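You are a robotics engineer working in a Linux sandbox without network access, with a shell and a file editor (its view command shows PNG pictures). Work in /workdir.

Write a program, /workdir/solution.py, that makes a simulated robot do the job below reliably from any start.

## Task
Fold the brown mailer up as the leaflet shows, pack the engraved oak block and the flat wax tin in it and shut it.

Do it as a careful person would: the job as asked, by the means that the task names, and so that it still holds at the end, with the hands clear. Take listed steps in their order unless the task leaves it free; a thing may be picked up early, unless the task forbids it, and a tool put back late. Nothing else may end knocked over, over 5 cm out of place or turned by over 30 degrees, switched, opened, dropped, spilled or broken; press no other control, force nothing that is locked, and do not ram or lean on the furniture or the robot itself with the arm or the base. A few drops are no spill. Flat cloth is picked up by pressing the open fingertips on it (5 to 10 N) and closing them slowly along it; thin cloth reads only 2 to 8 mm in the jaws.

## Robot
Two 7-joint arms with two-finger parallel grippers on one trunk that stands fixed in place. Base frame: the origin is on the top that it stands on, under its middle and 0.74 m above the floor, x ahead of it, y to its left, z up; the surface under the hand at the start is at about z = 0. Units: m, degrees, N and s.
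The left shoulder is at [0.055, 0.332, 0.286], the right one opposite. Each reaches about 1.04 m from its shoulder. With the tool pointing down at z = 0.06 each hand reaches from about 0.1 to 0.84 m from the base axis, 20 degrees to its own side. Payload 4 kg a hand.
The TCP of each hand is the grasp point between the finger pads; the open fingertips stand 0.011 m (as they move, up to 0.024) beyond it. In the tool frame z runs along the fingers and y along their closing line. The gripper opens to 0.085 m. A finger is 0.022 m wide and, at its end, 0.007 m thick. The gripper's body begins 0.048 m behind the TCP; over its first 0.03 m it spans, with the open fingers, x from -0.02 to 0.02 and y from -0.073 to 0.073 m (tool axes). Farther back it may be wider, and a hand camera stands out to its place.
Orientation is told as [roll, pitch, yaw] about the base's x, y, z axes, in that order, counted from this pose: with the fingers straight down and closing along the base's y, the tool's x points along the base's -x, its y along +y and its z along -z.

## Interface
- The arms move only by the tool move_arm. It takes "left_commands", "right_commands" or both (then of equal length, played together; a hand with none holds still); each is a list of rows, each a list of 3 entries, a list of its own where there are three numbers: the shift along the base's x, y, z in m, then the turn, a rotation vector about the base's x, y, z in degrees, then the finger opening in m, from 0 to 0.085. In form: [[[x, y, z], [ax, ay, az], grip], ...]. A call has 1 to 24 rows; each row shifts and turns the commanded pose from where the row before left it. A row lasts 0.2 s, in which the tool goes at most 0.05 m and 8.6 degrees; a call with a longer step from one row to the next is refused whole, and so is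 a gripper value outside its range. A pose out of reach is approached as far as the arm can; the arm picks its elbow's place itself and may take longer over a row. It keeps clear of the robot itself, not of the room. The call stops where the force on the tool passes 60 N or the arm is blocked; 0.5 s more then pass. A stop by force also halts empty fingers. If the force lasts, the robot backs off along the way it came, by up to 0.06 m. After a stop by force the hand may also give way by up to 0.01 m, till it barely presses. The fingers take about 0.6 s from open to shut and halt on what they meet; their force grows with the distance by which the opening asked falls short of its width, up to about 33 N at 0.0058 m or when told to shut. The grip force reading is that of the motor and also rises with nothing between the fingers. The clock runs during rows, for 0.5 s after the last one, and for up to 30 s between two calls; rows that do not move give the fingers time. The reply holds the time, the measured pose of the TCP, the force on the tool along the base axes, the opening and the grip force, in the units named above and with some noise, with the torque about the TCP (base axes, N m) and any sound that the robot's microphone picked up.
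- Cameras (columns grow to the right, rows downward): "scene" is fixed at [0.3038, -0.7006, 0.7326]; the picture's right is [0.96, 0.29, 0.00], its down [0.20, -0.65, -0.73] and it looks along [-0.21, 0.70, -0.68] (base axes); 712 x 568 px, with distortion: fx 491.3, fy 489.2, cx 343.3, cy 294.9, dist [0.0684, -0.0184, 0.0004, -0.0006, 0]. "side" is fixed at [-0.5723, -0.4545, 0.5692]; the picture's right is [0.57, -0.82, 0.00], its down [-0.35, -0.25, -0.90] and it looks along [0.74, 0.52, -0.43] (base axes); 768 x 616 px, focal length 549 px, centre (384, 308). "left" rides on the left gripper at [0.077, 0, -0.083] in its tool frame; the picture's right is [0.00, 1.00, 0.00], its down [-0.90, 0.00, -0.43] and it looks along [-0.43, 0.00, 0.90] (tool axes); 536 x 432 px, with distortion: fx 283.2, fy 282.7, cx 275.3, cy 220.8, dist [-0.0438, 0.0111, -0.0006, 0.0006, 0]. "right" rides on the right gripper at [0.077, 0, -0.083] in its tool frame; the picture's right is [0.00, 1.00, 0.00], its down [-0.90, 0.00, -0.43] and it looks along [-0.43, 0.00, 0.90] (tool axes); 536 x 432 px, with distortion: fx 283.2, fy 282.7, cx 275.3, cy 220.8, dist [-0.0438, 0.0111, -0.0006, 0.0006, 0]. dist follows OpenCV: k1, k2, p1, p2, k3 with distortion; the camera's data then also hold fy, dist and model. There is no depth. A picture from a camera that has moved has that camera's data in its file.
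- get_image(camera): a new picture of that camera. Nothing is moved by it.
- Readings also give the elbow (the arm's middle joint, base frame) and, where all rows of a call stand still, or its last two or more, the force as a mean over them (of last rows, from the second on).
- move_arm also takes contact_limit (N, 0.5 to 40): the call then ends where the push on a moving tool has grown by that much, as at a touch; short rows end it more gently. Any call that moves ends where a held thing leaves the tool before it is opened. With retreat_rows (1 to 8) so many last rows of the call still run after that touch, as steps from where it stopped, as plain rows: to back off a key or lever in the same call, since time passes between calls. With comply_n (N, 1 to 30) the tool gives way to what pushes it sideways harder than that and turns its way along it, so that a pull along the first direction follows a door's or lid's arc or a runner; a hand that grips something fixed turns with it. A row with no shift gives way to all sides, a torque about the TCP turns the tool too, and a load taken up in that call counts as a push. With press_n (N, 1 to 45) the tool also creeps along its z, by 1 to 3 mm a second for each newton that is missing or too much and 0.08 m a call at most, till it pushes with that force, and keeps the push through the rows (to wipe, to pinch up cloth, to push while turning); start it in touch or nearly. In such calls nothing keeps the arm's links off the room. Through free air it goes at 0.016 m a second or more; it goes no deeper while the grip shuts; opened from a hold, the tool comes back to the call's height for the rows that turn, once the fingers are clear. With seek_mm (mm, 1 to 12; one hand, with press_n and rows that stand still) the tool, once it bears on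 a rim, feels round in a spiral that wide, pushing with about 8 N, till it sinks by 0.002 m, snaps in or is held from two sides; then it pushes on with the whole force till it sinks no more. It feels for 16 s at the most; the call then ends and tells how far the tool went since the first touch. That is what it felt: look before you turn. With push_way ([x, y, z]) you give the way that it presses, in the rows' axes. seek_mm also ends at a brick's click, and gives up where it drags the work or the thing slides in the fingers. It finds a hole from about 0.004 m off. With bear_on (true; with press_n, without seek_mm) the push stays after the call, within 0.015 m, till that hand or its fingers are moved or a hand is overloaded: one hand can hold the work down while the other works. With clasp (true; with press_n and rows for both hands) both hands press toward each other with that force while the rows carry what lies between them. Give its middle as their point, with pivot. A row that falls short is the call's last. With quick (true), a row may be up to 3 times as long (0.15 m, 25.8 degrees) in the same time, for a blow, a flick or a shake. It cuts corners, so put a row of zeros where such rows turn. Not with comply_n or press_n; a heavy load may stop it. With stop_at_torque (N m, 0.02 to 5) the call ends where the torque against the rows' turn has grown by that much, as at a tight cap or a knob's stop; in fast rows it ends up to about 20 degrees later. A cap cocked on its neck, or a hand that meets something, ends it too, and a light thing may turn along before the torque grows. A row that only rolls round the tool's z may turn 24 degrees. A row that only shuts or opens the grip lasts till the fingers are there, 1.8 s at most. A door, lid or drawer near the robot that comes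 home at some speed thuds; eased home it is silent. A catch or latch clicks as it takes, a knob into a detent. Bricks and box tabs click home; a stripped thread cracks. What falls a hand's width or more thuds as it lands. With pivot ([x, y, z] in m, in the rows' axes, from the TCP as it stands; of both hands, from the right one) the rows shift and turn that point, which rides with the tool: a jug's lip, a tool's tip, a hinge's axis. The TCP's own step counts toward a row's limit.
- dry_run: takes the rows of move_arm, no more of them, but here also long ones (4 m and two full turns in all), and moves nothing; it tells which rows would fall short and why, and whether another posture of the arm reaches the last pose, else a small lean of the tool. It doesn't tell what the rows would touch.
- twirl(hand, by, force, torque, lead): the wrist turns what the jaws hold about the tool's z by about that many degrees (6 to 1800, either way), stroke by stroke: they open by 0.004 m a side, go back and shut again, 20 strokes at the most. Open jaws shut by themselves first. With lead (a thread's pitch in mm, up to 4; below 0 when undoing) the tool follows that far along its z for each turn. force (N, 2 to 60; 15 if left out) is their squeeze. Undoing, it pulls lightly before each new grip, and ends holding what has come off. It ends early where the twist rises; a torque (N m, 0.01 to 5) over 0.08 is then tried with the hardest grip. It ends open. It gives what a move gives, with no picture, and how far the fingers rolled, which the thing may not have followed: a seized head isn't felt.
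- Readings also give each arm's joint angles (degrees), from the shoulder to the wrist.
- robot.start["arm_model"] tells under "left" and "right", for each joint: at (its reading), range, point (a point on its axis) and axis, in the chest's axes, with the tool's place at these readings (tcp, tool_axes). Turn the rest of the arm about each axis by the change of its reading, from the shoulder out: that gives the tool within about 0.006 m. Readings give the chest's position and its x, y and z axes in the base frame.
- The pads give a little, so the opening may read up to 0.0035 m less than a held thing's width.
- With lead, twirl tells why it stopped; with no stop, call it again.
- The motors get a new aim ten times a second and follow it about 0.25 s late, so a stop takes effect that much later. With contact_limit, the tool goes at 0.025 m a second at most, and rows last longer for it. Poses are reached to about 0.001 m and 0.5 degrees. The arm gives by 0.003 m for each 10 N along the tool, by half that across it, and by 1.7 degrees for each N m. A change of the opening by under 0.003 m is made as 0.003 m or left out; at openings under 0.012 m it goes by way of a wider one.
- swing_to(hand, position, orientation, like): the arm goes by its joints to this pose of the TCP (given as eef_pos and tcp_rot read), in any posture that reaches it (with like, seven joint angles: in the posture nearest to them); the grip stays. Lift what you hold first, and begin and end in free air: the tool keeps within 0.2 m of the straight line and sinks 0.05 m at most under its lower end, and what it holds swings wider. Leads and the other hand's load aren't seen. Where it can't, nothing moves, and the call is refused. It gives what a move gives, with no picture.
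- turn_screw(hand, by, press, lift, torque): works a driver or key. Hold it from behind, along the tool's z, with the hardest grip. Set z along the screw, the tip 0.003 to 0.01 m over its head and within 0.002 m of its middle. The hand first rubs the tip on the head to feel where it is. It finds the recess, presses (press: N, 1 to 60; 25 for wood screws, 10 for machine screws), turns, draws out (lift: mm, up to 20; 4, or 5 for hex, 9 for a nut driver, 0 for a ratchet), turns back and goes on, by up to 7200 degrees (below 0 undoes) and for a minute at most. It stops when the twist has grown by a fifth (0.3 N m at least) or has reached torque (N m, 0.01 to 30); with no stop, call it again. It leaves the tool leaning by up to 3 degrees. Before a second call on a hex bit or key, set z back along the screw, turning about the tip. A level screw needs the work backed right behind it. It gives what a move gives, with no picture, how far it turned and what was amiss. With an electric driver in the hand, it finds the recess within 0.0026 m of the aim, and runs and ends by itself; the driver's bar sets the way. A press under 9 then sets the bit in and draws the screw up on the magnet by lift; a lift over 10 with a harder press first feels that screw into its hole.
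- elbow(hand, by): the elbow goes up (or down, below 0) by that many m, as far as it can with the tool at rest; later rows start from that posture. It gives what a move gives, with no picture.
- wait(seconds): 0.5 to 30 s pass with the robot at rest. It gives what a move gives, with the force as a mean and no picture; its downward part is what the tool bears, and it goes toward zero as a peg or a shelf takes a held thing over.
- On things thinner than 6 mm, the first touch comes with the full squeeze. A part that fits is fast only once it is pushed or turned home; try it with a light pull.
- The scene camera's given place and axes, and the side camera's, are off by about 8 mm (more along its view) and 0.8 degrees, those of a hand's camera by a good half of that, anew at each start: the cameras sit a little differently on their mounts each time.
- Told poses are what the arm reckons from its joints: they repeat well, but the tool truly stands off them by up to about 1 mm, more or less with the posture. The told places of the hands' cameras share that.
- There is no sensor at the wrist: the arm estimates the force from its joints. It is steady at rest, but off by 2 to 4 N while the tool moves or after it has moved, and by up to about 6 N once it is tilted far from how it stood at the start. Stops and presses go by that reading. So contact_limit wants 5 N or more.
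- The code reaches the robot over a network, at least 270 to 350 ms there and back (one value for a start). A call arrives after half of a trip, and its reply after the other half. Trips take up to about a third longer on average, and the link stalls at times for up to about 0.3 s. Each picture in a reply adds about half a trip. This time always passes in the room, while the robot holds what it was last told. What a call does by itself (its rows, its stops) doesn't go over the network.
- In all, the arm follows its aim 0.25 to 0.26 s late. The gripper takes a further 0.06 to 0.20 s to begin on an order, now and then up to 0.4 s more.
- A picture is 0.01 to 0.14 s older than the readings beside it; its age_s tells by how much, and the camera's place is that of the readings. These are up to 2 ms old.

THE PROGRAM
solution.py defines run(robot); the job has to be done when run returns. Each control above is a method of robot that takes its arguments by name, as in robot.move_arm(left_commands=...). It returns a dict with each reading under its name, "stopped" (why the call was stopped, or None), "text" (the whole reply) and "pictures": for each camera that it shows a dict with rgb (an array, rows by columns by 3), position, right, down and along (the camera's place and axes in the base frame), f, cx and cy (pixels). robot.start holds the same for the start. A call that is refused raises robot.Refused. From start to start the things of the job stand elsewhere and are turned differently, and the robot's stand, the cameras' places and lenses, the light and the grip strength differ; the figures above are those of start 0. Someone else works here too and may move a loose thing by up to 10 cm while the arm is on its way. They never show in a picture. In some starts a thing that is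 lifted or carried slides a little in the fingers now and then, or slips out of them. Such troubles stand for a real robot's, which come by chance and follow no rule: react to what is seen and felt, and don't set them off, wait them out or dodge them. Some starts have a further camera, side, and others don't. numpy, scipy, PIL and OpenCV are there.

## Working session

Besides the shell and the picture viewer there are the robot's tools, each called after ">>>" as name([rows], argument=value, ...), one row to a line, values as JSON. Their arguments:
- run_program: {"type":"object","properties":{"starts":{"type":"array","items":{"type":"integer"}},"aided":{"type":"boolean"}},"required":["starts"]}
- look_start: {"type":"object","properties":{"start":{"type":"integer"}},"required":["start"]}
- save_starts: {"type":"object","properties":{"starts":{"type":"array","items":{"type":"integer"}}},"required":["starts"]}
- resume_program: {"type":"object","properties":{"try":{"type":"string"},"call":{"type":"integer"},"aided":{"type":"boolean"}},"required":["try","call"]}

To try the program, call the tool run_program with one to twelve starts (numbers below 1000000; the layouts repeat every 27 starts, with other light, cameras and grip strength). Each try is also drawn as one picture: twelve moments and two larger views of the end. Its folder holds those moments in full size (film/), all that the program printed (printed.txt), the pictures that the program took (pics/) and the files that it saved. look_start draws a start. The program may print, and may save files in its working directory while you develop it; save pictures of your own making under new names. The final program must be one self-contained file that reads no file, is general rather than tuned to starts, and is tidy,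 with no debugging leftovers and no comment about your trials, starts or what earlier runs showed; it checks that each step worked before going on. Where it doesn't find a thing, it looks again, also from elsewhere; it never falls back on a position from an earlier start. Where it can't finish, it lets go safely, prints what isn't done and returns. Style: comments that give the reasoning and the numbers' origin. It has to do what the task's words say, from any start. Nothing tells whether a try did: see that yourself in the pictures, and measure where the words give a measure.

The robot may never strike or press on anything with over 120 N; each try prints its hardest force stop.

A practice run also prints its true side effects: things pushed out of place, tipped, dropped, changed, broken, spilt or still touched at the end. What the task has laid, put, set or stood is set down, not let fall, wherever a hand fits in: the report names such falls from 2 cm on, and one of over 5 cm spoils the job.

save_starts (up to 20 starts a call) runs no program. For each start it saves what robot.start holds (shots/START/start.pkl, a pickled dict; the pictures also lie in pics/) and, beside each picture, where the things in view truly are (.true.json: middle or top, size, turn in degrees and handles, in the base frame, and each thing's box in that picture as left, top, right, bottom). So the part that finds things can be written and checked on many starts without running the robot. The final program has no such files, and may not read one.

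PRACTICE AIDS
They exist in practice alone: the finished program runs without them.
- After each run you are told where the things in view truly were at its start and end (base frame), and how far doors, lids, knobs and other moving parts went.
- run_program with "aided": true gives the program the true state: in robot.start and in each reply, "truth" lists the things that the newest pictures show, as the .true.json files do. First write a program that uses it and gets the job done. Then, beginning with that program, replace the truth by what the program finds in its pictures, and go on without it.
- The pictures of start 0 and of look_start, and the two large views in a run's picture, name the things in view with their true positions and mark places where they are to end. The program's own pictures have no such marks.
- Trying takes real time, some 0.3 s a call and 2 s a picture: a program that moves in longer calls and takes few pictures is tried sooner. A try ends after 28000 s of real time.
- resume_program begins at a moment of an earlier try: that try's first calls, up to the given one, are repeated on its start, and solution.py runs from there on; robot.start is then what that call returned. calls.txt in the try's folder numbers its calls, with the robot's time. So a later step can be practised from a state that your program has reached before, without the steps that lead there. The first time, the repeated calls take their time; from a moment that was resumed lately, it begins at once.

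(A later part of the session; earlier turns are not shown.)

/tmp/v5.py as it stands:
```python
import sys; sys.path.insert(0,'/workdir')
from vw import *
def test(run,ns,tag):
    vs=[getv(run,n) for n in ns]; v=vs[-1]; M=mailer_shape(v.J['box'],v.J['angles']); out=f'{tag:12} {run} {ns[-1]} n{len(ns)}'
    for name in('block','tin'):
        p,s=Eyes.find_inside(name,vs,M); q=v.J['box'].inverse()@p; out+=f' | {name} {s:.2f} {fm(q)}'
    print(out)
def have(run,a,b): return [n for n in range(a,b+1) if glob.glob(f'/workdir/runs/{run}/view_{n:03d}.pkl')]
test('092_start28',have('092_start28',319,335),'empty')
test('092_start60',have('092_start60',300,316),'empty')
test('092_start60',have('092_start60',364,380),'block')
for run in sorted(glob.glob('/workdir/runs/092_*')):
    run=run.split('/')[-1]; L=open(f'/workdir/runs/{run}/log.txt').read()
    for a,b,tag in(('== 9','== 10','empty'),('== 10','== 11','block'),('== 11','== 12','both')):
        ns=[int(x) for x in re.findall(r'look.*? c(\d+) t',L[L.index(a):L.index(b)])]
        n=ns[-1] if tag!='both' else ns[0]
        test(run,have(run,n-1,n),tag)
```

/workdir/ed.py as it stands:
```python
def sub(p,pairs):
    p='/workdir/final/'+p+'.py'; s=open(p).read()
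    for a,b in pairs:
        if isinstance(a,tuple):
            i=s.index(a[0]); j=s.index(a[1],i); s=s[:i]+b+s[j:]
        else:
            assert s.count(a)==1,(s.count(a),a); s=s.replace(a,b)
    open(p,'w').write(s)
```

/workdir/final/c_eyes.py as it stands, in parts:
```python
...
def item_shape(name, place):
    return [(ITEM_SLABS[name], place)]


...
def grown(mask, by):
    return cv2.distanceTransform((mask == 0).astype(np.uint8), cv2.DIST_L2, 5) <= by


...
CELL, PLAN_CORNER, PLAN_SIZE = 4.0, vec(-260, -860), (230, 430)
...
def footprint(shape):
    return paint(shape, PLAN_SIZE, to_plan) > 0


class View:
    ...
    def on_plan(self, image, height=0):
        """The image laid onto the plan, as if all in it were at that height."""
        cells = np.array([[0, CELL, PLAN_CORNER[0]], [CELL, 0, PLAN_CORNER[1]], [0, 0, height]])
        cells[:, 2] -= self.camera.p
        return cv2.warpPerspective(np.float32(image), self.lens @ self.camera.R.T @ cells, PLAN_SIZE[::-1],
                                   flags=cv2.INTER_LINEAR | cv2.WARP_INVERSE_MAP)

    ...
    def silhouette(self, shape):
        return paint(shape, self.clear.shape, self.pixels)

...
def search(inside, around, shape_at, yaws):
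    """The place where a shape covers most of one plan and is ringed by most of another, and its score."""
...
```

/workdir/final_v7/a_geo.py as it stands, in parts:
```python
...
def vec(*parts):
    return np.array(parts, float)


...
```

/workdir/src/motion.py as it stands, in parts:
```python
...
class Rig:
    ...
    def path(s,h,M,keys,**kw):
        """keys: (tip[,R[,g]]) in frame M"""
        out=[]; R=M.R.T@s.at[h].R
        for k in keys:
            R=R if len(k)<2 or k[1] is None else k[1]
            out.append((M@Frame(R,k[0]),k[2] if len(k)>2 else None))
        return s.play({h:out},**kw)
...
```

View /workdir/v/inbox.png

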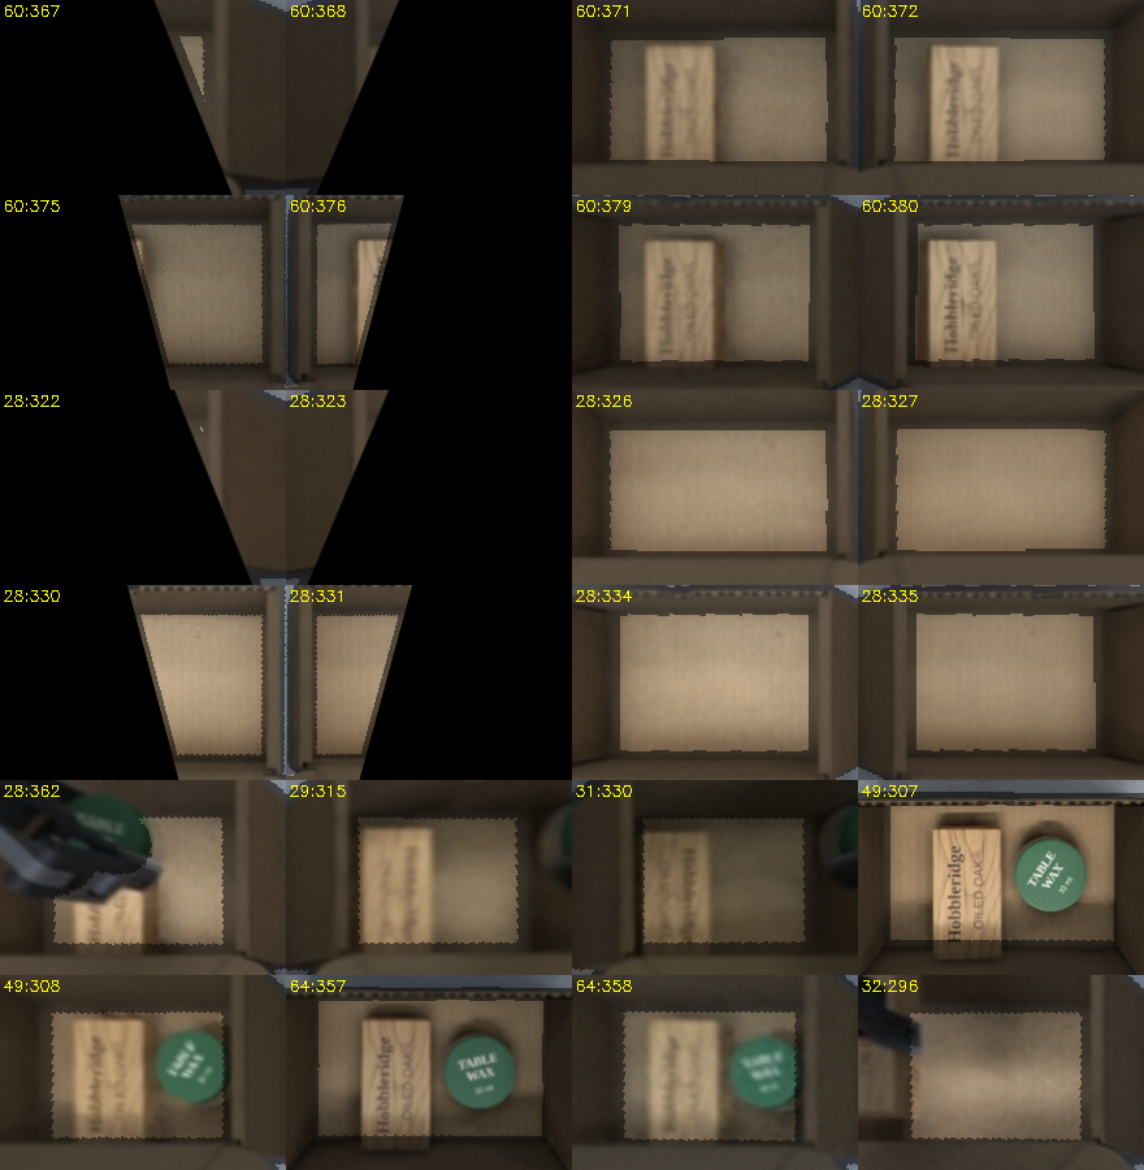

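```bash
cd /workdir; cat > /tmp/p5.py <<'E'
import sys; sys.path.insert(0,'/workdir')
from ed import sub
sub('c_eyes',[(("        floor, walls = mailer[:1], mailer[1:]","        return place, score"),
"""        floor, walls = footprint(mailer[:1]), mailer[1:]
        total, seen = np.zeros((2, *PLAN_SIZE))
        for view in views:
            clear = view.on_plan(view.clear & ~grown(view.silhouette(walls), 2), 22) * floor > 0.99
            plan = clear * view.on_plan(view.light if name == 'block' else view.masks['green'], 22)
            if name == 'block':   # the shade in the box changes slowly
                plan -= ndimage.gaussian_filter(plan, 3) / ndimage.gaussian_filter(clear + 1e-6, 3)
            total, seen = total + clear * plan, seen + clear
        plan = total / np.maximum(seen, 1)
        yaws = mailer[0][1].yaw + (np.arange(-90, 90, 4) if name == 'block' else vec(45))
        place, score = search(np.where(floor, plan, -1), -plan, lambda at: item_shape(name, at), yaws)
""")])
E
python3 /tmp/p5.py; python3 /tmp/v5.py | sort | cut -c1-100
```

```text
block        092_start28 362 n1 | block 0.05 (-9.2,42.9,10.0) | tin 0.01 (-21.0,-5.1,45.0)
block        092_start29 315 n1 | block 0.08 (1.9,7.0,86.0) | tin 0.00 (21.8,-5.1,45.0)
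block        092_start31 330 n1 | block 0.07 (-0.9,-1.8,-86.0) | tin 0.00 (11.1,-21.8,45.0)
block        092_start32 313 n1 | block 0.05 (15.9,-0.1,-66.0) | tin 0.03 (-4.2,-32.1,45.0)
block        092_start35 365 n1 | block 0.06 (34.3,-56.3,-90.0) | tin 0.00 (-29.8,-0.4,45.0)
block        092_start47 315 n1 | block 0.08 (1.4,2.9,86.0) | tin 0.00 (-6.6,-21.1,45.0)
block        092_start49 297 n1 | block 0.10 (-3.5,5.7,-90.0) | tin 0.00 (-11.5,-22.3,45.0)
block        092_start53 312 n1 | block 0.05 (-9.3,45.4,10.0) | tin 0.04 (-33.2,21.3,45.0)
block        092_start60 380 n8 | block 0.08 (-1.4,-0.4,86.0) | tin 0.00 (2.7,-72.4,45.0)
block        092_start60 390 n1 | block 0.05 (-1.4,-0.4,-34.0) | tin 0.00 (2.7,-72.4,45.0)
block        092_start64 347 n1 | block 0.04 (12.5,17.3,-46.0) | tin 0.01 (-23.5,9.2,45.0)
block        092_start66 330 n1 | block 0.05 (35.5,-54.0,-90.0) | tin 0.00 (-28.4,26.1,45.0)
block        092_start75 343 n1 | block 0.05 (0.4,-46.0,34.0) | tin 0.04 (-23.6,22.0,45.0)
both         092_start28 373 n2 | block 0.08 (8.1,-7.7,82.0) | tin 0.89 (0.1,36.3,45.0)
both         092_start29 326 n2 | block 0.10 (10.6,-24.7,2.0) | tin 0.89 (-1.1,39.3,45.0)
both         092_start31 341 n2 | block 0.08 (-4.9,-5.2,-70.0) | tin 0.90 (-0.5,38.8,45.0)
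both         092_start32 324 n2 | block 0.09 (7.7,-4.0,78.0) | tin 0.91 (-4.3,36.1,45.0)
both         092_start35 376 n2 | block 0.11 (-0.8,-4.7,82.0) | tin 0.91 (-4.7,35.4,45.0)
both         092_start47 326 n2 | block 0.11 (0.8,-4.6,82.0) | tin 0.90 (-3.2,35.4,45.0)
both         092_start49 308 n2 | block 0.08 (7.4,-2.0,86.0) | tin 0.89 (-4.4,38.1,45.0)
both         092_start53 323 n2 | block 0.08 (3.5,-3.6,82.0) | tin 0.90 (-4.4,40.5,45.0)
both         092_start60 402 n2 | block 0.08 (12.6,-33.6,-10.0) | tin 0.87 (-2.7,38.6,45.0)
both         092_start64 358 n2 | block 0.09 (3.9,-2.5,82.0) | tin 0.90 (0.0,37.6,45.0)
both         092_start66 341 n2 | block 0.11 (1.2,-3.7,70.0) | tin 0.91 (-6.8,36.3,45.0)
both         092_start75 354 n2 | block 0.09 (8.4,-2.1,82.0) | tin 0.89 (-3.6,37.9,45.0)
empty        092_start28 335 n8 | block 0.05 (0.7,-7.0,-90.0) | tin 0.00 (12.7,-23.0,45.0)
empty        092_start28 345 n1 | block 0.03 (4.7,9.0,86.0) | tin 0.00 (12.7,-23.0,45.0)
empty        092_start29 299 n1 | block 0.04 (6.0,16.0,-86.0) | tin 0.00 (10.0,-24.0,45.0)
empty        092_start31 313 n1 | block 0.05 (2.0,4.0,-90.0) | tin 0.00 (10.0,-24.0,45.0)
empty        092_start32 296 n1 | block 0.06 (-2.0,-4.0,-90.0) | tin 0.00 (10.0,-24.0,45.0)
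empty        092_start35 348 n1 | block 0.04 (14.0,-4.0,70.0) | tin 0.00 (10.0,-24.0,45.0)
empty        092_start47 298 n1 | block 0.04 (6.0,-56.0,-90.0) | tin 0.00 (10.0,-24.0,45.0)
empty        092_start49 280 n1 | block 0.06 (2.0,8.0,86.0) | tin 0.00 (10.0,-24.0,45.0)
empty        092_start53 296 n1 | block 0.06 (6.0,12.0,-86.0) | tin 0.00 (10.0,-24.0,45.0)
empty        092_start60 316 n8 | block 0.05 (3.4,-8.2,86.0) | tin 0.00 (31.5,-24.1,45.0)
empty        092_start60 341 n1 | block 0.04 (-4.4,-56.2,-90.0) | tin 0.00 (31.5,-24.1,45.0)
empty        092_start64 330 n1 | block 0.06 (-2.0,-4.0,-90.0) | tin 0.00 (10.0,-24.0,45.0)
empty        092_start66 313 n1 | block 0.03 (6.0,-56.0,-90.0) | tin 0.00 (10.0,-24.0,45.0)
empty        092_start75 326 n1 | block 0.07 (-2.0,-4.0,86.0) | tin 0.00 (10.0,-24.0,45.0)
```

```bash
cd /workdir; ls; wc -l final/*.py; cat build.py; grep -n "find_inside\|self.light" -n final/*.py
```

```text
build.py
chain.py
e1.py
e2.py
e3.py
e4.py
e5.py
e6.py
e7.py
e8.py
ed.py
exp.py
final
final_v0
final_v1
final_v2
final_v3
final_v4
final_v5
final_v6
final_v7
geo.py
lay.py
lg.sh
lib0.py
lib1.py
mast.py
mk.sh
mk2.sh
model.py
mont.py
pics
rect.py
runs
shots
sim.py
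solution.py
src
start0
summ.py
t1.py
t10.py
t11.py
t12.py
t13.py
t14.py
t15.py
t16.py
t17.py
t18.py
t19.py
t2.py
t20.py
t21.py
t3.py
t4.py
t5.py
t6.py
t7.py
t8.py
t9.py
top.py
v
vt.py
vw.py
x1.py
x2.py
x3.py
  172 final/a_geo.py
  221 final/b_arms.py
  292 final/c_eyes.py
  276 final/d_plan.py
   25 final/dbg.py
  788 final/e_job.py
   82 final/harness.py
 1856 total
"""build.py [last=N] [n=N] [tr=N] [run:step ...] | final"""
import sys,pickle,zlib,base64,glob,ast,re
src='\n\n'.join(open(f'/workdir/final/{f}.py').read() for f in('a_geo','b_arms','c_eyes','d_plan','e_job'))
if sys.argv[1:]!=['final']:
    o=dict(last=99,n=99,tr=3); R={}
    for a in sys.argv[1:]:
        if '=' in a: k,v=a.split('='); o[k]=int(v)
        else:
            r,k=a.split(':'); d=sorted(glob.glob(f'/workdir/runs/{r}*'))[0]; t,s=pickle.load(open(f'{d}/state_{k}.pkl','rb'))
            R[t,int(k)]=base64.b64encode(zlib.compress(pickle.dumps(s))).decode(); print(d.split('/')[-1],[l.strip() for l in open(d+'/log.txt') if l.startswith(f'== {k} ')])
    src+='\n'+open('/workdir/final/dbg.py').read()+f"\nRESUME={R!r}\nLAST={o['last']}\nNSTEPS={o['n']}\nMAXTROUBLE={o['tr']}\n"+open('/workdir/final/harness.py').read()
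ast.parse(src); open('/workdir/solution.py','w').write(src)
final/c_eyes.py:79:        self.light, self.warmth, self.greenness = green, red - blue, green - (red + blue) / 2
final/c_eyes.py:276:    def find_inside(name, views, mailer):
```

```bash
cd /workdir; cat final/c_eyes.py
```

```text
# ---------------------------------------------------------------- shapes as the cameras see them

class Slab:
    """An upright prism: its faces, and points along its edges."""

    def __init__(self, outline, top, bottom=0):
        low, high = (np.c_[np.array(outline, float), np.full(len(outline), z)] for z in (bottom, top))
        after = np.roll(np.arange(len(low)), -1)
        self.corners = np.vstack([low, high])
        self.faces = [np.arange(len(low)), np.arange(len(low)) + len(low)]
        self.faces += [np.array([i, j, j + len(low), i + len(low)]) for i, j in enumerate(after)]
        self.points = np.vstack([np.linspace(a, b, 1 + int(np.linalg.norm(b - a) / 6), endpoint=False)
                                 for ring in (low, high) for a, b in zip(ring, ring[after])])


CARD_SLABS = {name: Slab(panel[3], CARD) for name, panel in PANELS.items()}
# Of the tin only the green lid counts: its body is as grey as the table.
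ITEM_SLABS = {'block': Slab([(a * BLOCK[0] / 2, b * BLOCK[1] / 2) for a, b in ((1, 1), (-1, 1), (-1, -1), (1, -1))],
                            BLOCK[2]),
              'tin': Slab([TIN[0] / 2 * vec(cosd(a), sind(a)) for a in range(0, 360, 15)], TIN[2], bottom=14)}


def mailer_shape(place, angles):
    return [(CARD_SLABS[name], place @ frame) for name, frame in folded(angles).items()]


def item_shape(name, place):
    return [(ITEM_SLABS[name], place)]


def edge_points(shape):
    return np.vstack([frame(slab.points) for slab, frame in shape])


def paint(shape, size, to_pixels):
    """The silhouette of a shape, as a mask of that size."""
    mask = np.zeros(size, np.uint8)
    for slab, frame in shape:
        corners = np.round(to_pixels(frame(slab.corners)) * 16).astype(np.int32)
        for face in slab.faces:
            cv2.fillPoly(mask, [corners[face]], 1, shift=4)
    return mask


def grown(mask, by):
    return cv2.distanceTransform((mask == 0).astype(np.uint8), cv2.DIST_L2, 5) <= by


# A plan of the table as far as the arms reach: rows along x, columns along y.
CELL, PLAN_CORNER, PLAN_SIZE = 4.0, vec(-260, -860), (230, 430)


def to_plan(points):
    """(column, row) of the cells under these points."""
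    return ((np.asarray(points)[..., :2] - PLAN_CORNER) / CELL)[..., ::-1]


def sample(image, pixels):
    return ndimage.map_coordinates(image, pixels.T[::-1], order=1, mode='nearest')


def footprint(shape):
    return paint(shape, PLAN_SIZE, to_plan) > 0


class View:
    """A hand camera's picture without its distortion, and what in it the robot hides."""

    def __init__(self, hand, picture, mount, balls):
        self.hand = hand
        self.told = Frame(np.array([picture[axis] for axis in ('right', 'down', 'along')]).T,
                          vec(*picture['position']) * 1000)
        self.camera = self.told @ mount
        self.lens = np.array([[picture['f'], 0, picture['cx']],
                              [0, picture.get('fy', picture['f']), picture['cy']], [0, 0, 1]])
        rgb = cv2.undistort(np.float32(picture['rgb']), self.lens, vec(*picture.get('dist', [0] * 5)))
        # Ratios of the colours do not change with light and shade.
        red, green, blue = np.log(cv2.GaussianBlur(rgb, (0, 0), 0.9) + 6).transpose(2, 0, 1)
        self.light, self.warmth, self.greenness = green, red - blue, green - (red + blue) / 2
        hidden = np.uint8(rgb.max(axis=2) < 12)
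        hidden[[0, -1]] = hidden[:, [0, -1]] = 1
        for *centre, radius in balls:
            seen = self.camera.inverse()(centre)
            if seen[2] > 1.5 * radius:
                reach = self.lens[0, 0] * (radius + 4) * np.linalg.norm(seen) / seen[2] ** 2
                cv2.circle(hidden, np.int32(self.pixels(np.array([centre]))[0]), int(reach), 1, -1)
        self.clear = ~grown(hidden, 3)

    def pixels(self, points, camera=None):
        seen = (camera or self.camera).inverse()(points) @ self.lens.T
        return seen[:, :2] / np.maximum(seen[:, 2:], 20)

    def on_plan(self, image, height=0):
        """The image laid onto the plan, as if all in it were at that height."""
        cells = np.array([[0, CELL, PLAN_CORNER[0]], [CELL, 0, PLAN_CORNER[1]], [0, 0, height]])
        cells[:, 2] -= self.camera.p
        return cv2.warpPerspective(np.float32(image), self.lens @ self.camera.R.T @ cells, PLAN_SIZE[::-1],
                                   flags=cv2.INTER_LINEAR | cv2.WARP_INVERSE_MAP)

    def sort_colours(self, table):
        """Card and oak are 0.47 warmer than the grey table; floor and paper less than 0.2."""
        warmth, greenness = self.warmth - table[0], self.greenness - table[1]
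        tint = np.hypot(*(cv2.GaussianBlur(part, (0, 0), 1.5) for part in (warmth, greenness)))
        self.masks = {'brown': (warmth > 0.27) & (greenness < 0.2), 'bare': tint < 0.065,
                      'green': ndimage.binary_fill_holes((greenness > 0.16) & (warmth < 0.3))}
        self.outside = {}
        for colour in ('brown', 'green'):
            mask = np.uint8(self.masks[colour])
            self.outside[colour] = (cv2.distanceTransform(1 - mask, cv2.DIST_L2, 5)
                                    - cv2.distanceTransform(mask, cv2.DIST_L2, 5) + mask - 0.5)

    def silhouette(self, shape):
        return paint(shape, self.clear.shape, self.pixels)

    def rim(self, shape):
        """Which of the shape's edge points lie on its silhouette, in plain view."""
        pixels = self.pixels(edge_points(shape))
        depth = cv2.distanceTransform(self.silhouette(shape), cv2.DIST_L2, 5)
        return (sample(depth, pixels) < 1.6) & (sample(np.float32(self.clear), pixels) > 0.99)


def fit(views, colour, shape_of, start, slack, cameras_of=None):
    """The numbers with which shape_of(numbers) has the outline that the views show in that colour.

    `slack` is how far each number may be off. The weight of far misses falls from pass to pass, so
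    that neighbours of the same colour and things in the way count little in the end."""
    cameras_of = cameras_of or (lambda numbers: [view.camera for view in views])
    numbers = start = np.array(start, float)
    for tolerance in (12, 5, 2, 1):
        for view, camera in zip(views, cameras_of(numbers)):
            view.camera = camera
        rims = [view.rim(shape_of(numbers)) for view in views]

        def misses(trial):
            points = edge_points(shape_of(trial))
            off = np.concatenate([sample(view.outside[colour], view.pixels(points[rim], camera))
                                  for view, rim, camera in zip(views, rims, cameras_of(trial))])
            return np.r_[tolerance * np.arctan(off / tolerance), 8 * (trial - start) / slack]

        def slopes(trial):
            return np.array([misses(trial + nudge) - misses(trial - nudge)
                             for nudge in np.diag(slack) / 40]).T * 20 / slack

        numbers = optimize.least_squares(misses, numbers, slopes, x_scale=slack, max_nfev=8).x
    return numbers


def misfit(views, shape):
    """In how many pixels the shape and the brown in the pictures disagree."""
    return sum((((view.silhouette(shape) > 0) != view.masks['brown']) & view.clear).sum() for view in views)


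def rim_misses(views, shape, moves):
    """For each move of the whole shape, the mean distance in pixels from its rim to a brown outline.

    It is capped at 12, so that things in the way count little; what is out of view counts 8."""
    points, misses = edge_points(shape), []
    for view in views:
        rim = points[view.rim(shape)][::3]
        chart = np.where(view.clear, np.minimum(abs(view.outside['brown']), 12), 8)
        pixels = view.pixels(np.vstack([move(rim) for move in moves]))
        misses.append(sample(chart, pixels).reshape(len(moves), -1))
    misses = np.hstack(misses)
    return misses.mean(axis=1) if misses.shape[1] > 15 else np.full(len(moves), 12.)


def shares(views, height=0, without=()):
    """For each colour, a plan of the share of the views that show it; 0 where none sees the cell."""
    # Nothing on the robot is green, so what is green lies in front of it.
    clear = [(view.clear | view.masks['green']) & ~grown(view.silhouette(without), 3) for view in views]
    seen = np.maximum(0.5, sum(view.on_plan(mask, height) for view, mask in zip(views, clear)))
    return {colour: sum(view.on_plan(mask & view.masks[colour], height) for view, mask in zip(views, clear)) / seen
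            for colour in views[0].masks}


def search(inside, around, shape_at, yaws):
    """The place where a shape covers most of one plan and is ringed by most of another, and its score."""
    half = int(np.linalg.norm(edge_points(shape_at(Frame())), axis=1).max() / CELL) + 8
    inside, around = (cv2.copyMakeBorder(np.float32(plan), *[half] * 4, cv2.BORDER_CONSTANT) for plan in (inside, around))
    best = (None, -np.inf)
    for yaw in yaws:
        body = paint(shape_at(flat(0, 0, yaw)), (2 * half + 1,) * 2, lambda points: points[:, 1::-1] / CELL + half)
        ring = grown(body, 7) & ~grown(body, 2)
        score = sum(cv2.matchTemplate(plan, np.float32(part / part.sum()), cv2.TM_CCORR)
                    for plan, part in ((inside, body), (around, ring)))
        cell = np.unravel_index(score.argmax(), score.shape)
        if score[cell] > best[1]:
            best = flat(*(PLAN_CORNER + CELL * vec(*cell)), yaw), score[cell]
    return best


def numbers_of(place):
    return [*place.p[:2], place.yaw]


class Eyes:
    """Finds the things in the hand cameras' pictures."""

    def __init__(self, arms):
        self.arms = arms
        self.mount = {hand: Frame() for hand in SIDE}   # how each camera sits off its told place
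        self.table = {}                                 # the table's colour in each camera

    def view(self, hand):
        picture = self.arms.robot.get_image(camera=hand)['pictures'][hand]
        view = View(hand, picture, self.mount[hand], np.vstack([TRUNK] + [self.arms.balls(h) for h in SIDE]))
        if hand in self.table:
            view.sort_colours(self.table[hand])
        return view

    def learn_table(self, views):
        """Before the shoulders lie the blank and the table, which is the bluer of the two."""
        near = footprint([(Slab([(60, -400), (270, -400), (270, 400), (60, 400)], 0), Frame())])
        for hand in SIDE:
            own = [view for view in views if view.hand == hand]
            warmth, greenness = np.hstack([[view.on_plan(part)[near & (view.on_plan(view.clear) > 0.99)]
                                            for part in (view.warmth, view.greenness)] for view in own])
            grey = warmth < np.percentile(warmth, 10) + 0.15
            self.table[hand] = np.median(warmth[grey]), np.median(greenness[grey])
            for view in own:
                view.sort_colours(self.table[hand])

    def find_blank(self, views):
        """Finds the flat blank anywhere. Seen from several sides, it also shows how the cameras sit."""
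        plan = shares(views)
        place, score = search(plan['brown'] - plan['bare'], -plan['brown'],
                              lambda at: mailer_shape(at, {}), range(0, 360, 4))
        if score < 0.6:   # 1 if all of it is brown and nothing round it is
            return None

        def mounts(numbers):
            return {hand: Frame(turn(part[3:]), part[:3]) for hand, part in zip(SIDE, numbers[3:].reshape(2, 6))}

        # The mounts are said to be off by about 4.5 mm and 0.45 degrees.
        slack = vec(20, 20, 5, *[4.5, 4.5, 4.5, 0.45, 0.45, 0.45] * 2)
        numbers = fit(views, 'brown', lambda n: mailer_shape(flat(*n[:3]), {}), numbers_of(place) + [0] * 12, slack,
                      lambda n: [view.told @ mounts(n)[view.hand] for view in views])
        self.mount = mounts(numbers)
        return flat(*numbers[:3])

    @staticmethod
    def follow_mailer(views, place, angles, loose):
        """The mailer's place and the angles of its loose panels, starting from what is believed.

        If that does not match the pictures, it has been moved: shifts up to 120 mm are tried."""
        def parts(numbers):
            return flat(*numbers[:3]), {**angles, **dict(zip(loose, numbers[3:]))}

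        def fitted(start):
            numbers = fit(views, 'brown', lambda n: mailer_shape(*parts(n)),
                          numbers_of(start) + [angles[name] for name in loose], vec(20, 20, 5, *[8] * len(loose)))
            return rim_misses(views, mailer_shape(*parts(numbers)), [Frame()])[0], *parts(numbers)

        best = fitted(place)
        if best[0] > 2.5:
            shifts = range(-120, 121, 10)
            trials = [place @ flat(*move) for move in itertools.product(shifts, shifts, range(-30, 31, 6))]
            misses = rim_misses(views, mailer_shape(place, angles), [trial @ place.inverse() for trial in trials])
            best = min([best] + [fitted(trials[i]) for i in np.argsort(misses)[:3]], key=lambda found: found[0])
        if best[0] > 5:
            raise Trouble('the mailer is not to be made out in the pictures')
        return best[1:]

    @staticmethod
    def find_item(name, views, mailer):
        """Where the block or the tin lies, or None. Oak cannot be told from the mailer behind it."""
        colour, yaws = ('brown', range(0, 180, 6)) if name == 'block' else ('green', [0])
        plan = shares(views, height=15, without=mailer if name == 'block' else ())
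        place, score = search(plan[colour] - plan['bare'], plan['bare'] - 2 * plan[colour],
                              lambda at: item_shape(name, at), yaws)
        if score < 1.15:   # 1 for its colour and 1 for bare table all round; bare table alone makes 0
            return None
        return flat(*fit(views, colour, lambda n: item_shape(name, flat(*n)), numbers_of(place), vec(20, 20, 20)))

    @staticmethod
    def find_inside(name, views, mailer):
        """Where an item lies in the open box, or None. The tin is green, and the oak half as light
        again as the box's floor. The tin's yaw is given as the diagonal on which fingers fit in."""
        floor, walls = footprint(mailer[:1]), mailer[1:]
        total, seen = np.zeros((2, *PLAN_SIZE))
        for view in views:
            clear = view.on_plan(view.clear & ~grown(view.silhouette(walls), 2), 22) * floor > 0.99
            plan = clear * view.on_plan(view.light if name == 'block' else view.masks['green'], 22)
            if name == 'block':   # the shade in the box changes slowly
                plan -= ndimage.gaussian_filter(plan, 3) / ndimage.gaussian_filter(clear + 1e-6, 3)
            total, seen = total + clear * plan, seen + clear
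        plan = total / np.maximum(seen, 1)
        yaws = mailer[0][1].yaw + (np.arange(-90, 90, 4) if name == 'block' else vec(45))
        place, score = search(np.where(floor, plan, -1), -plan, lambda at: item_shape(name, at), yaws)
        return place, score
```

```bash
cd /workdir; cat final/e_job.py | sed -n 1,420p
```

```text
# ---------------------------------------------------------------- the job

def placed(box, keys, side=1):
    """Keys in the mailer's frame, each a pose or (pose, opening), as keys for that side's hand."""
    return [(box @ key[0].on_side(side), key[1]) if isinstance(key, tuple) else box @ key.on_side(side)
            for key in keys]


def angles_of(panel, angles):
    return [{panel: angle} for angle in angles]


def apart(one, other):
    """How far two places differ: mm, with a degree as the 2 mm it makes at the mailer's side."""
    return np.linalg.norm((one.p - other.p)[:2]) + 2 * abs(wrap(one.yaw - other.yaw))


class Job:
    def __init__(self, robot):
        self.arms = Arms(robot)
        self.eyes = Eyes(self.arms)
        self.box = None      # the mailer's place
        self.angles = {}     # its folds
        self.loose = []      # the raised panels that nothing holds at their angle
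        self.items = {}      # where the block and the tin lie on the table; None for one that is lost
        self.table = None    # the plan's cells that are table, with nothing else on it
        self.holder = self.grip = None   # the hand that pinches the front wall, and its pose on the mailer
        self.troubles = 0    # in the present step
        self.doubts = []     # the angles that its trouble may have left panels at, as choices for `look`

    # ------------------------------------------------------------ looking

    def shape(self):
        return mailer_shape(self.box, self.angles)

    def rest(self, *hands, off=None):
        """Lifts hands to where they see the mailer and leave the other hand room over it, or over `off`."""
        work = off or self.box or Frame()
        for hand in hands or SIDE:
            side = SIDE[hand]
            watch = WATCH.shifted(0, np.clip(side * work.p[1] - 20, 0, 220), 0).on_side(side)
            if np.linalg.norm(self.arms.at[hand].p - watch.p) > 25:
                self.arms.travel(hand, watch, 85)

    def look(self, *hands, expect=None, choices=(), views=None):
        """Measures the mailer anew. With `expect`, it is trouble if it is not where it was.

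        Each of the `choices` lists sets of angles that some panels may have."""
        views = views or [self.eyes.view(hand) for hand in hands or SIDE]
        before, believed = self.box, self.angles
        self.choose(views, choices, believed)
        self.box, self.angles = self.eyes.follow_mailer(views, self.box, self.angles, self.loose)
        if expect and apart(before, self.box) > expect:
            raise Trouble('the mailer has moved')
        if self.holder:
            # The pads tell the wall's plane better than a picture does. Along it, it may have slid.
            self.check_pinch()
            held = self.arms.at[self.holder] @ self.grip.inverse()
            slid = held.inverse()(self.box.p)[1]
            self.box, self.grip = flat(*held((0, slid, 0))[:2], held.yaw), self.grip.shifted(0, -slid, 0)
        self.choose(views, choices, believed)

    def choose(self, views, choices, believed):
        """Takes the angles with which the silhouette suits the pictures best.

        A panel seen nearly edge-on says little, so each degree off the belief counts as 3 pixels."""
        def cost(option):
            return (misfit(views, mailer_shape(self.box, {**self.angles, **option}))
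                    + 3 * sum(abs(angle - believed.get(name, 0)) for name, angle in option.items()))

        for options in choices:
            self.angles = {**self.angles, **min(options, key=cost)}

    def approach(self, hand, hover, side=1, choices=()):
        """Goes over the work and looks once more, since things may be moved while the arm travels."""
        self.arms.travel(hand, eased(hand, self.box @ hover.on_side(side)), 85)
        other = OTHER[hand]
        self.look(hand, *[other] * int(self.arms.at[other].p[2] > 100), expect=20, choices=choices)

    def survey(self, lookouts):
        self.arms.play({hand: [(Frame(at.R, (min(at.p[0], 470), at.p[1], 360)), 85)]   # up, and within reach
                        for hand, at in self.arms.at.items()})
        views = []
        for lookout in lookouts:
            for hand, side in SIDE.items():
                self.arms.swing(hand, lookout.on_side(side))
            views += [self.eyes.view(hand) for hand in SIDE]
        return views

    def find_things(self):
        views = self.survey(LOOKOUTS)
        self.eyes.learn_table(views)
        self.box = self.eyes.find_blank(views) or self.eyes.find_blank(views + self.survey(MORE_LOOKOUTS))
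        if not self.box:
            raise Trouble('the mailer is not in sight')
        self.items = {name: self.eyes.find_item(name, views, self.shape()) for name in ITEM_WIDTH}
        things = self.shape() + [part for name in self.items for part in item_shape(name, self.place_of(name))]
        self.table = (shares(views)['bare'] > 0.5) | grown(footprint(things), 4)

    def place_of(self, name):
        """Where an item lies. One that is lost is looked for, from other places too."""
        views = []
        for lookouts in (LOOKOUTS, MORE_LOOKOUTS):
            if not self.items[name]:
                views += self.survey(lookouts)
                self.items[name] = self.eyes.find_item(name, views, self.shape())
        if not self.items[name]:
            raise Trouble(f'the {name} is not in sight')
        return self.items[name]

    # ------------------------------------------------------------ holding and moving the mailer

    def work(self, hand, keys, side=1, **options):
        return self.arms.move(hand, *placed(self.box, keys, side), **options)

    def both(self, keys, **options):
        return self.arms.play({hand: placed(self.box, keys, side) for hand, side in SIDE.items()}, **options)

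    def hold_down(self, hand, press):
        """Shut fingers on the base; 11 mm past the touch the arm's give makes about 25 N."""
        self.approach(hand, press.shifted(0, 0, 130))
        self.work(hand, [(press.shifted(0, 0, 130), 0), press.shifted(0, 0, 12)])
        if not self.arms.lower(hand, 20):
            raise Trouble('felt nothing to press on')
        self.arms.move(hand, self.arms.at[hand].shifted(0, 0, -11), step=5)

    def pinch(self, hand, grip):
        """Takes the front wall. It leans out by up to 20 degrees, so the fingers start further out."""
        self.let_go()
        self.rest(OTHER[hand])
        self.approach(hand, grip.shifted(-7, 0, 130))
        self.work(hand, [(grip.shifted(-8, 0, 0).at_height(100), 55)])
        if not self.work(hand, [grip.shifted(-5, 0, 35), grip], contact_limit=12):
            raise Trouble('the fingers met something on their way over the front wall')
        self.arms.grip(hand, 0)
        self.holder, self.grip = hand, grip
        self.angles['front'] = 90
        self.check_pinch()

    def check_flap(self, hands, what):
        if not all(1.2 < self.arms.width(hand) < 2 * CARD for hand in hands):
            raise Trouble(f'{what} is not between the fingers')

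    def check_pinch(self):
        self.check_flap([self.holder], 'the front wall')

    def carry(self, *places):
        self.arms.move(self.holder, *[place @ self.grip for place in places], step=15)
        self.box = places[-1]
        self.check_pinch()

    def let_go(self):
        if self.holder:
            hand, self.holder = self.holder, None
            self.arms.grip(hand, 40)
            self.work(hand, [self.grip.shifted(-4, 0, 0).at_height(110)])
            self.rest(hand)

    def bring(self, stand):
        """Takes the mailer to a stand by its front wall, with a new pinch where the wrist runs out."""
        for _ in range(4):
            if apart(self.box, stand) < 16:
                return
            self.let_go()
            way = clear_way(self.box, stand)
            hand, grip, reach = plan_pinch(way, 5 if len(self.items) == 2 else 35)   # over what is packed
            if reach < 2:
                break
            self.pinch(hand, grip)
            self.carry(*way[1:reach])
            self.let_go()
            self.look()
        if apart(self.box, stand) > 16:
            raise Trouble('could not bring the mailer to where it can be worked on')

    def leave_at(self, stand):
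        if self.holder:
            self.rest(OTHER[self.holder], off=stand)
            self.carry(*clear_way(self.box, stand)[1:])
            self.let_go()
        self.bring(stand)

    def hold_at(self, hand, grip, stand):
        """Ends with that pinch at that stand."""
        if self.holder != hand or not np.allclose(self.grip.p, grip.p, atol=15):
            way = clear_way(self.box, stand)[:-2]   # the stands themselves are chosen to be just in reach
            if pinch_reach(hand, grip, way) < len(way):
                self.leave_at(stand)
            self.pinch(hand, grip)
        self.carry(*clear_way(self.box, stand)[1:])

    def cramped(self):
        """Whether the blank's front wall lies flat and too near the trunk to be raised there."""
        if self.angles.get('front', 0) > 20 or abs(self.box.yaw) > 90:
            return False
        # The way of its cut edge, and that of each ear's end till the wall leans in.
        corners = self.box([(-25, -148, 40), (-112, -145, 15), (-112, 145, 15), (-25, 148, 40)])
        swept = np.vstack([beads(start, end, 16) for start, end in zip(corners, corners[1:])])
        return gap(swept, TRUNK) < 0 or not plan_front(self.box)

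    def draw_blank(self):
        """Slides the flat blank from under the mast, a finger in each notch between ear and wing.

        Fingers that only press on the card slip on it as easily as it slips on the table."""
        way = straight_way(self.box, FRONT_STAND)

        def finger(hand, place, u, v, z):
            tip = eased(hand, place @ pose(u, v, z, 0, 0, 180 * (hand == 'right')).on_side(SIDE[hand]))
            return tip.shifted(0, 0, abs(tip.R[2, :2]) @ PAD)

        def fingers(*keys, step=15):
            self.arms.play({hand: [(finger(hand, *key), 0) for key in keys] for hand in SIDE}, step)

        for hand in SIDE:
            self.arms.travel(hand, finger(hand, self.box, 146, 152, 130), 85)
        self.look(expect=20)
        fingers((self.box, 146, 152, 130), (self.box, 146, 152, 12), step=30)
        fingers((self.box, 146, 152, -2), (self.box, 138.3, 133, -2), step=6)
        fingers(*[(place, 138.3, 133, -2) for place in way[1:]], step=8)
        self.box = FRONT_STAND
        fingers((self.box, 143, 145, -1), (self.box, 143, 145, 100))
        self.rest()
        self.look()

    # ------------------------------------------------------------ the block and the tin

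    def bench(self):
        """The cells that the blank and the fingers round it will pass over."""
        if self.loose == ['lid']:   # it is a box by now
            return grown(footprint(self.shape()), 70 / CELL)
        places = [side_stand(side, x, y) for side in (1, -1) for x, y in ((168, 38), (232, 66))]
        shapes = [mailer_shape(place, {'front': 76, 'back': 76}) for place in places]
        if 'back' not in self.angles:
            start = self.box
            if self.cramped():
                shapes += [mailer_shape(place, {}) for place in straight_way(start, FRONT_STAND)]
                start = FRONT_STAND
            shapes += [mailer_shape(place, {'front': 76}) for place in clear_way(start, BACK_STAND)]
        return grown(footprint(sum(shapes, [])), 28 / CELL)

    def obstacles(self, name):
        """For each hand, what it has to keep off while it moves this item."""
        raised = edge_points([part for panel, part in zip(PANELS, self.shape())
                              if panel.endswith(('lid', 'tuck', 'wing'))])[::3]
        balls = [TRUNK, fence(self.table), np.c_[raised, np.zeros(len(raised))][raised[:, 2] > 30]]
        balls += [beads(place((-25 * (other == 'block'), 0, 0)), place((25 * (other == 'block'), 0, 0)), 28)
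                  for other, place in self.items.items() if other != name and place]
        return {hand: np.vstack(balls + [self.arms.balls(OTHER[hand]) + (0, 0, 0, ARM_GAP)]) for hand in SIDE}

    def park(self, name):
        """Sets an item down on bare table off the bench, if possible where it can be taken from straight above."""
        place = self.place_of(name)
        others = [part for other, at in self.items.items() if other != name and at for part in item_shape(other, at)]
        taken = self.bench() | grown(footprint(others), 30 / CELL)   # with room for the fingers
        free = ndimage.binary_closing(self.table, iterations=2) & ~taken
        room = cv2.distanceTransform(np.uint8(free), cv2.DIST_L2, 5) * CELL
        spots = PLAN_CORNER + 7 * CELL * np.argwhere(room[::7, ::7] > ITEM_RADIUS[name] + 12)

        def awkwardness(spot):
            upright = any(all(feasible(hand, pose(*spot, 3, 0, 0, camera), 85) for camera in (0, 90 * side))
                          for hand, side in SIDE.items())
            return np.linalg.norm(spot - place.p[:2]) + 2000 * (not upright)

        goals = [(spot, range(0, 360, 45)) for spot in sorted(spots[(spots[:, 0] > -60) & (spots[:, 0] < 290)],
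                                                              key=awkwardness)]
        set_down = self.transfer(name, goals, (0, 10, -10, 20, -20, 30, -30, 40, -40), into=None)
        if not set_down:
            raise Trouble(f'found no place for the {name} that a hand can take it to')
        self.items[name] = set_down

    def transfer(self, name, goals, leans, into):
        """Picks an item up and sets it down at one of the goals. Returns its new place, or None if
        no hand can do that."""
        arms = self.arms
        for _ in range(3):
            place = self.place_of(name)
            self.rest(off=place)
            plan = plan_transfer(name, place, goals, leans, self.obstacles(name), into, self.troubles)
            if not plan:
                return None
            hand, grasp, keys, end = plan
            arms.travel(hand, grasp.backed(ITEM_HOVER), 85)
            seen = self.items[name] = self.eyes.find_item(name, [self.eyes.view(hand)], self.shape())
            if seen:   # either end of the block will do, and the tin is round
                seen = flat(*seen.p[:2], place.yaw + (name == 'block') * wrap(2 * (seen.yaw - place.yaw)) / 2)
                if apart(seen, place) < 25:
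                    break
        else:
            raise Trouble(f'the {name} is not where it was seen')
        goal = end @ grasp.inverse() @ place
        grasp = seen @ place.inverse() @ grasp
        arms.move(hand, grasp.backed(45))
        if not arms.move(hand, grasp, contact_limit=10):
            raise Trouble(f'the fingers met something on their way down to the {name}')
        arms.grip(hand, 0)
        self.items[name] = None

        def check_grasp():
            if abs(arms.width(hand) - ITEM_WIDTH[name]) > 6:
                raise Trouble(f'the {name} is not in the fingers')

        def set_down(tip, shove=(0, 0, 0)):
            arms.move(hand, tip.at_height(arms.at[hand].p[2]))
            low = tip.shifted(0, 0, 12)
            arms.move(hand, low, low.shifted(*shove), tip.shifted(*shove).shifted(0, 0, -4), step=5, contact_limit=8)
            check_grasp()
            return arms.at[hand].p[2] < tip.p[2] + 12

        def release():
            arms.grip(hand, ITEM_WIDTH[name] + 7)
            arms.move(hand, arms.at[hand].backed(ITEM_HOVER))

        check_grasp()
        arms.move(hand, *keys)
        check_grasp()
        if into:
            self.look(OTHER[hand])
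            end = self.box @ into.inverse() @ end
        # The block is shoved up to the back wall, 10 mm off, or the tuck would come down on it.
        shove = self.box.R[:, 0] * (12 if into and name == 'block' else 0)
        if (into and apart(self.box, into) > 30) or not set_down(end, shove):
            arms.move(hand, *keys[::-1])
            set_down(grasp)
            release()
            self.items[name] = seen
            raise Trouble(f'the {name} did not go into its place')
        release()
        self.rest()
        return goal

    def clear_bench(self):
        for name in self.items:
            if (footprint(item_shape(name, self.place_of(name))) & self.bench()).any():
                self.park(name)

    def pack(self, name):
        self.leave_at(BOX_STAND)
        (u, v), cameras = BERTHS[name]
        for _ in range(2):
            goals = [(self.box((u, v, 0))[:2], [self.box.yaw + camera for camera in cameras])]
            if self.transfer(name, goals, (0, 6, -6), into=self.box):
                del self.items[name]
                return
            self.park(name)   # it lies where it can only be taken at a slant
        raise Trouble(f'no hand can take the {name} into the mailer')

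    # ------------------------------------------------------------ the folds

    def feel_edge(self, hand, bite):
        """The pictures may be 5 mm off. So the finger edges up to the card till it pushes with 7 N,
        which is 2 mm short of a good bite, and the mailer is taken to lie accordingly."""
        idle = self.arms.force(hand)
        for shift in range(-9, 4, 2):
            self.work(hand, [bite.shifted(shift, 0, 0)], step=5)
            if (idle - self.arms.force(hand)) @ self.box.R[:, 0] > 7:
                break
        self.box = self.box @ flat(shift + 2, 0)

    def raise_front(self):
        self.clear_bench()
        self.rest()
        if self.angles.get('front', 0) > 55:   # enough for the pinch that follows
            return
        for _ in range(3):
            if self.cramped():
                self.draw_blank()
        plan = plan_front(self.box)
        if not plan:
            raise Trouble('the hands cannot get at the front wall')
        holder, press, lifter, (first, second, push) = plan
        self.hold_down(holder, press)
        outside = first[0].shifted(-15, 0, 0)
        self.approach(lifter, outside.shifted(0, 0, 130))
        self.work(lifter, [(outside.shifted(0, 0, 130), 0), outside.at_height(12)])
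        self.work(lifter, [outside], step=5)
        self.feel_edge(lifter, first[0])
        self.angles['front'], self.loose = 45, ['front']
        for stroke in (first, second + push):
            self.work(lifter, stroke, step=7)
            self.arms.wait(3)
        away = Frame(push[-1].R, (-100, push[-1].p[1], 54))
        self.work(lifter, [away, away.at_height(130)])
        self.rest(lifter)
        self.work(holder, [press.shifted(0, 0, 100)])
        self.rest()
        self.angles['front'] = 76
        self.look(choices=[angles_of('front', range(0, 100, 5))])
        if self.angles['front'] < 60:
            raise Trouble('the front wall did not stay up')

    def lift_lid(self):
        """Takes the tuck's edge up by friction, as at the front wall. That leaves the edge a little
        off the table, so that the finger can then go deeper and sweep it over."""
        outside = lid_edge(0, 258, 0)
        self.approach('left', outside.at_height(130))
        self.work('left', [(outside.at_height(130), 0), outside.at_height(10)])
        # Where the lid hangs over the table's edge, the finger can go below it.
        self.arms.lower('left', 24)
        under = 2.5 - self.arms.at['left'].p[2]
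        self.work('left', [lid_edge(0, 256, under), lid_edge(0, 244, under)], step=5)
        self.work('left', [lid_edge(angle, radius, under + 0.5 * (angle > 2)) for angle, radius in (
            (1, 244), (2, 244), (5, 244), (10, 243.3), (15, 242.3), (20, 240.7), (24, 239.3), (28, 238))], step=12)
        self.work('left', [lid_edge(*key) for key in ((20, 245, 3), (12, 252, 3), (6, 262, 3))], step=20)

    def sweep_lid(self):
        """Folds the lid over to about 115 degrees, from where it springs back to about 55."""
        end = folded(self.angles)['tuck']((TUCK_HINGE + 62, 0, 0))
        keys = [key for key in LID_SWEEP if key.p[2] > end[2] - 40]
        self.work('left', [keys[0].shifted(max(0, end[0] + 25 - keys[0].p[0]), 0, 0)] + keys, step=22)
        self.work('left', LID_SWEEP[-2:-6:-1] + [pose(300, BACK_LINE, 150)], step=30)
        self.rest('left')
        self.choose([self.eyes.view('left')], [angles_of('lid', range(0, 90, 4))], {'lid': 55})
        self.loose = ['front', 'lid']

    def pinch_flap(self, grips, reach, what):
        """Slides open fingers `reach` mm along standing flaps and shuts them. `grips` are by hand."""
        for hand, grip in grips.items():
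            self.arms.travel(hand, grip.backed(reach), 70)
        if not self.arms.play({hand: [grip] for hand, grip in grips.items()}, contact_limit=8):
            raise Trouble(f'the fingers met something on their way over {what}')
```

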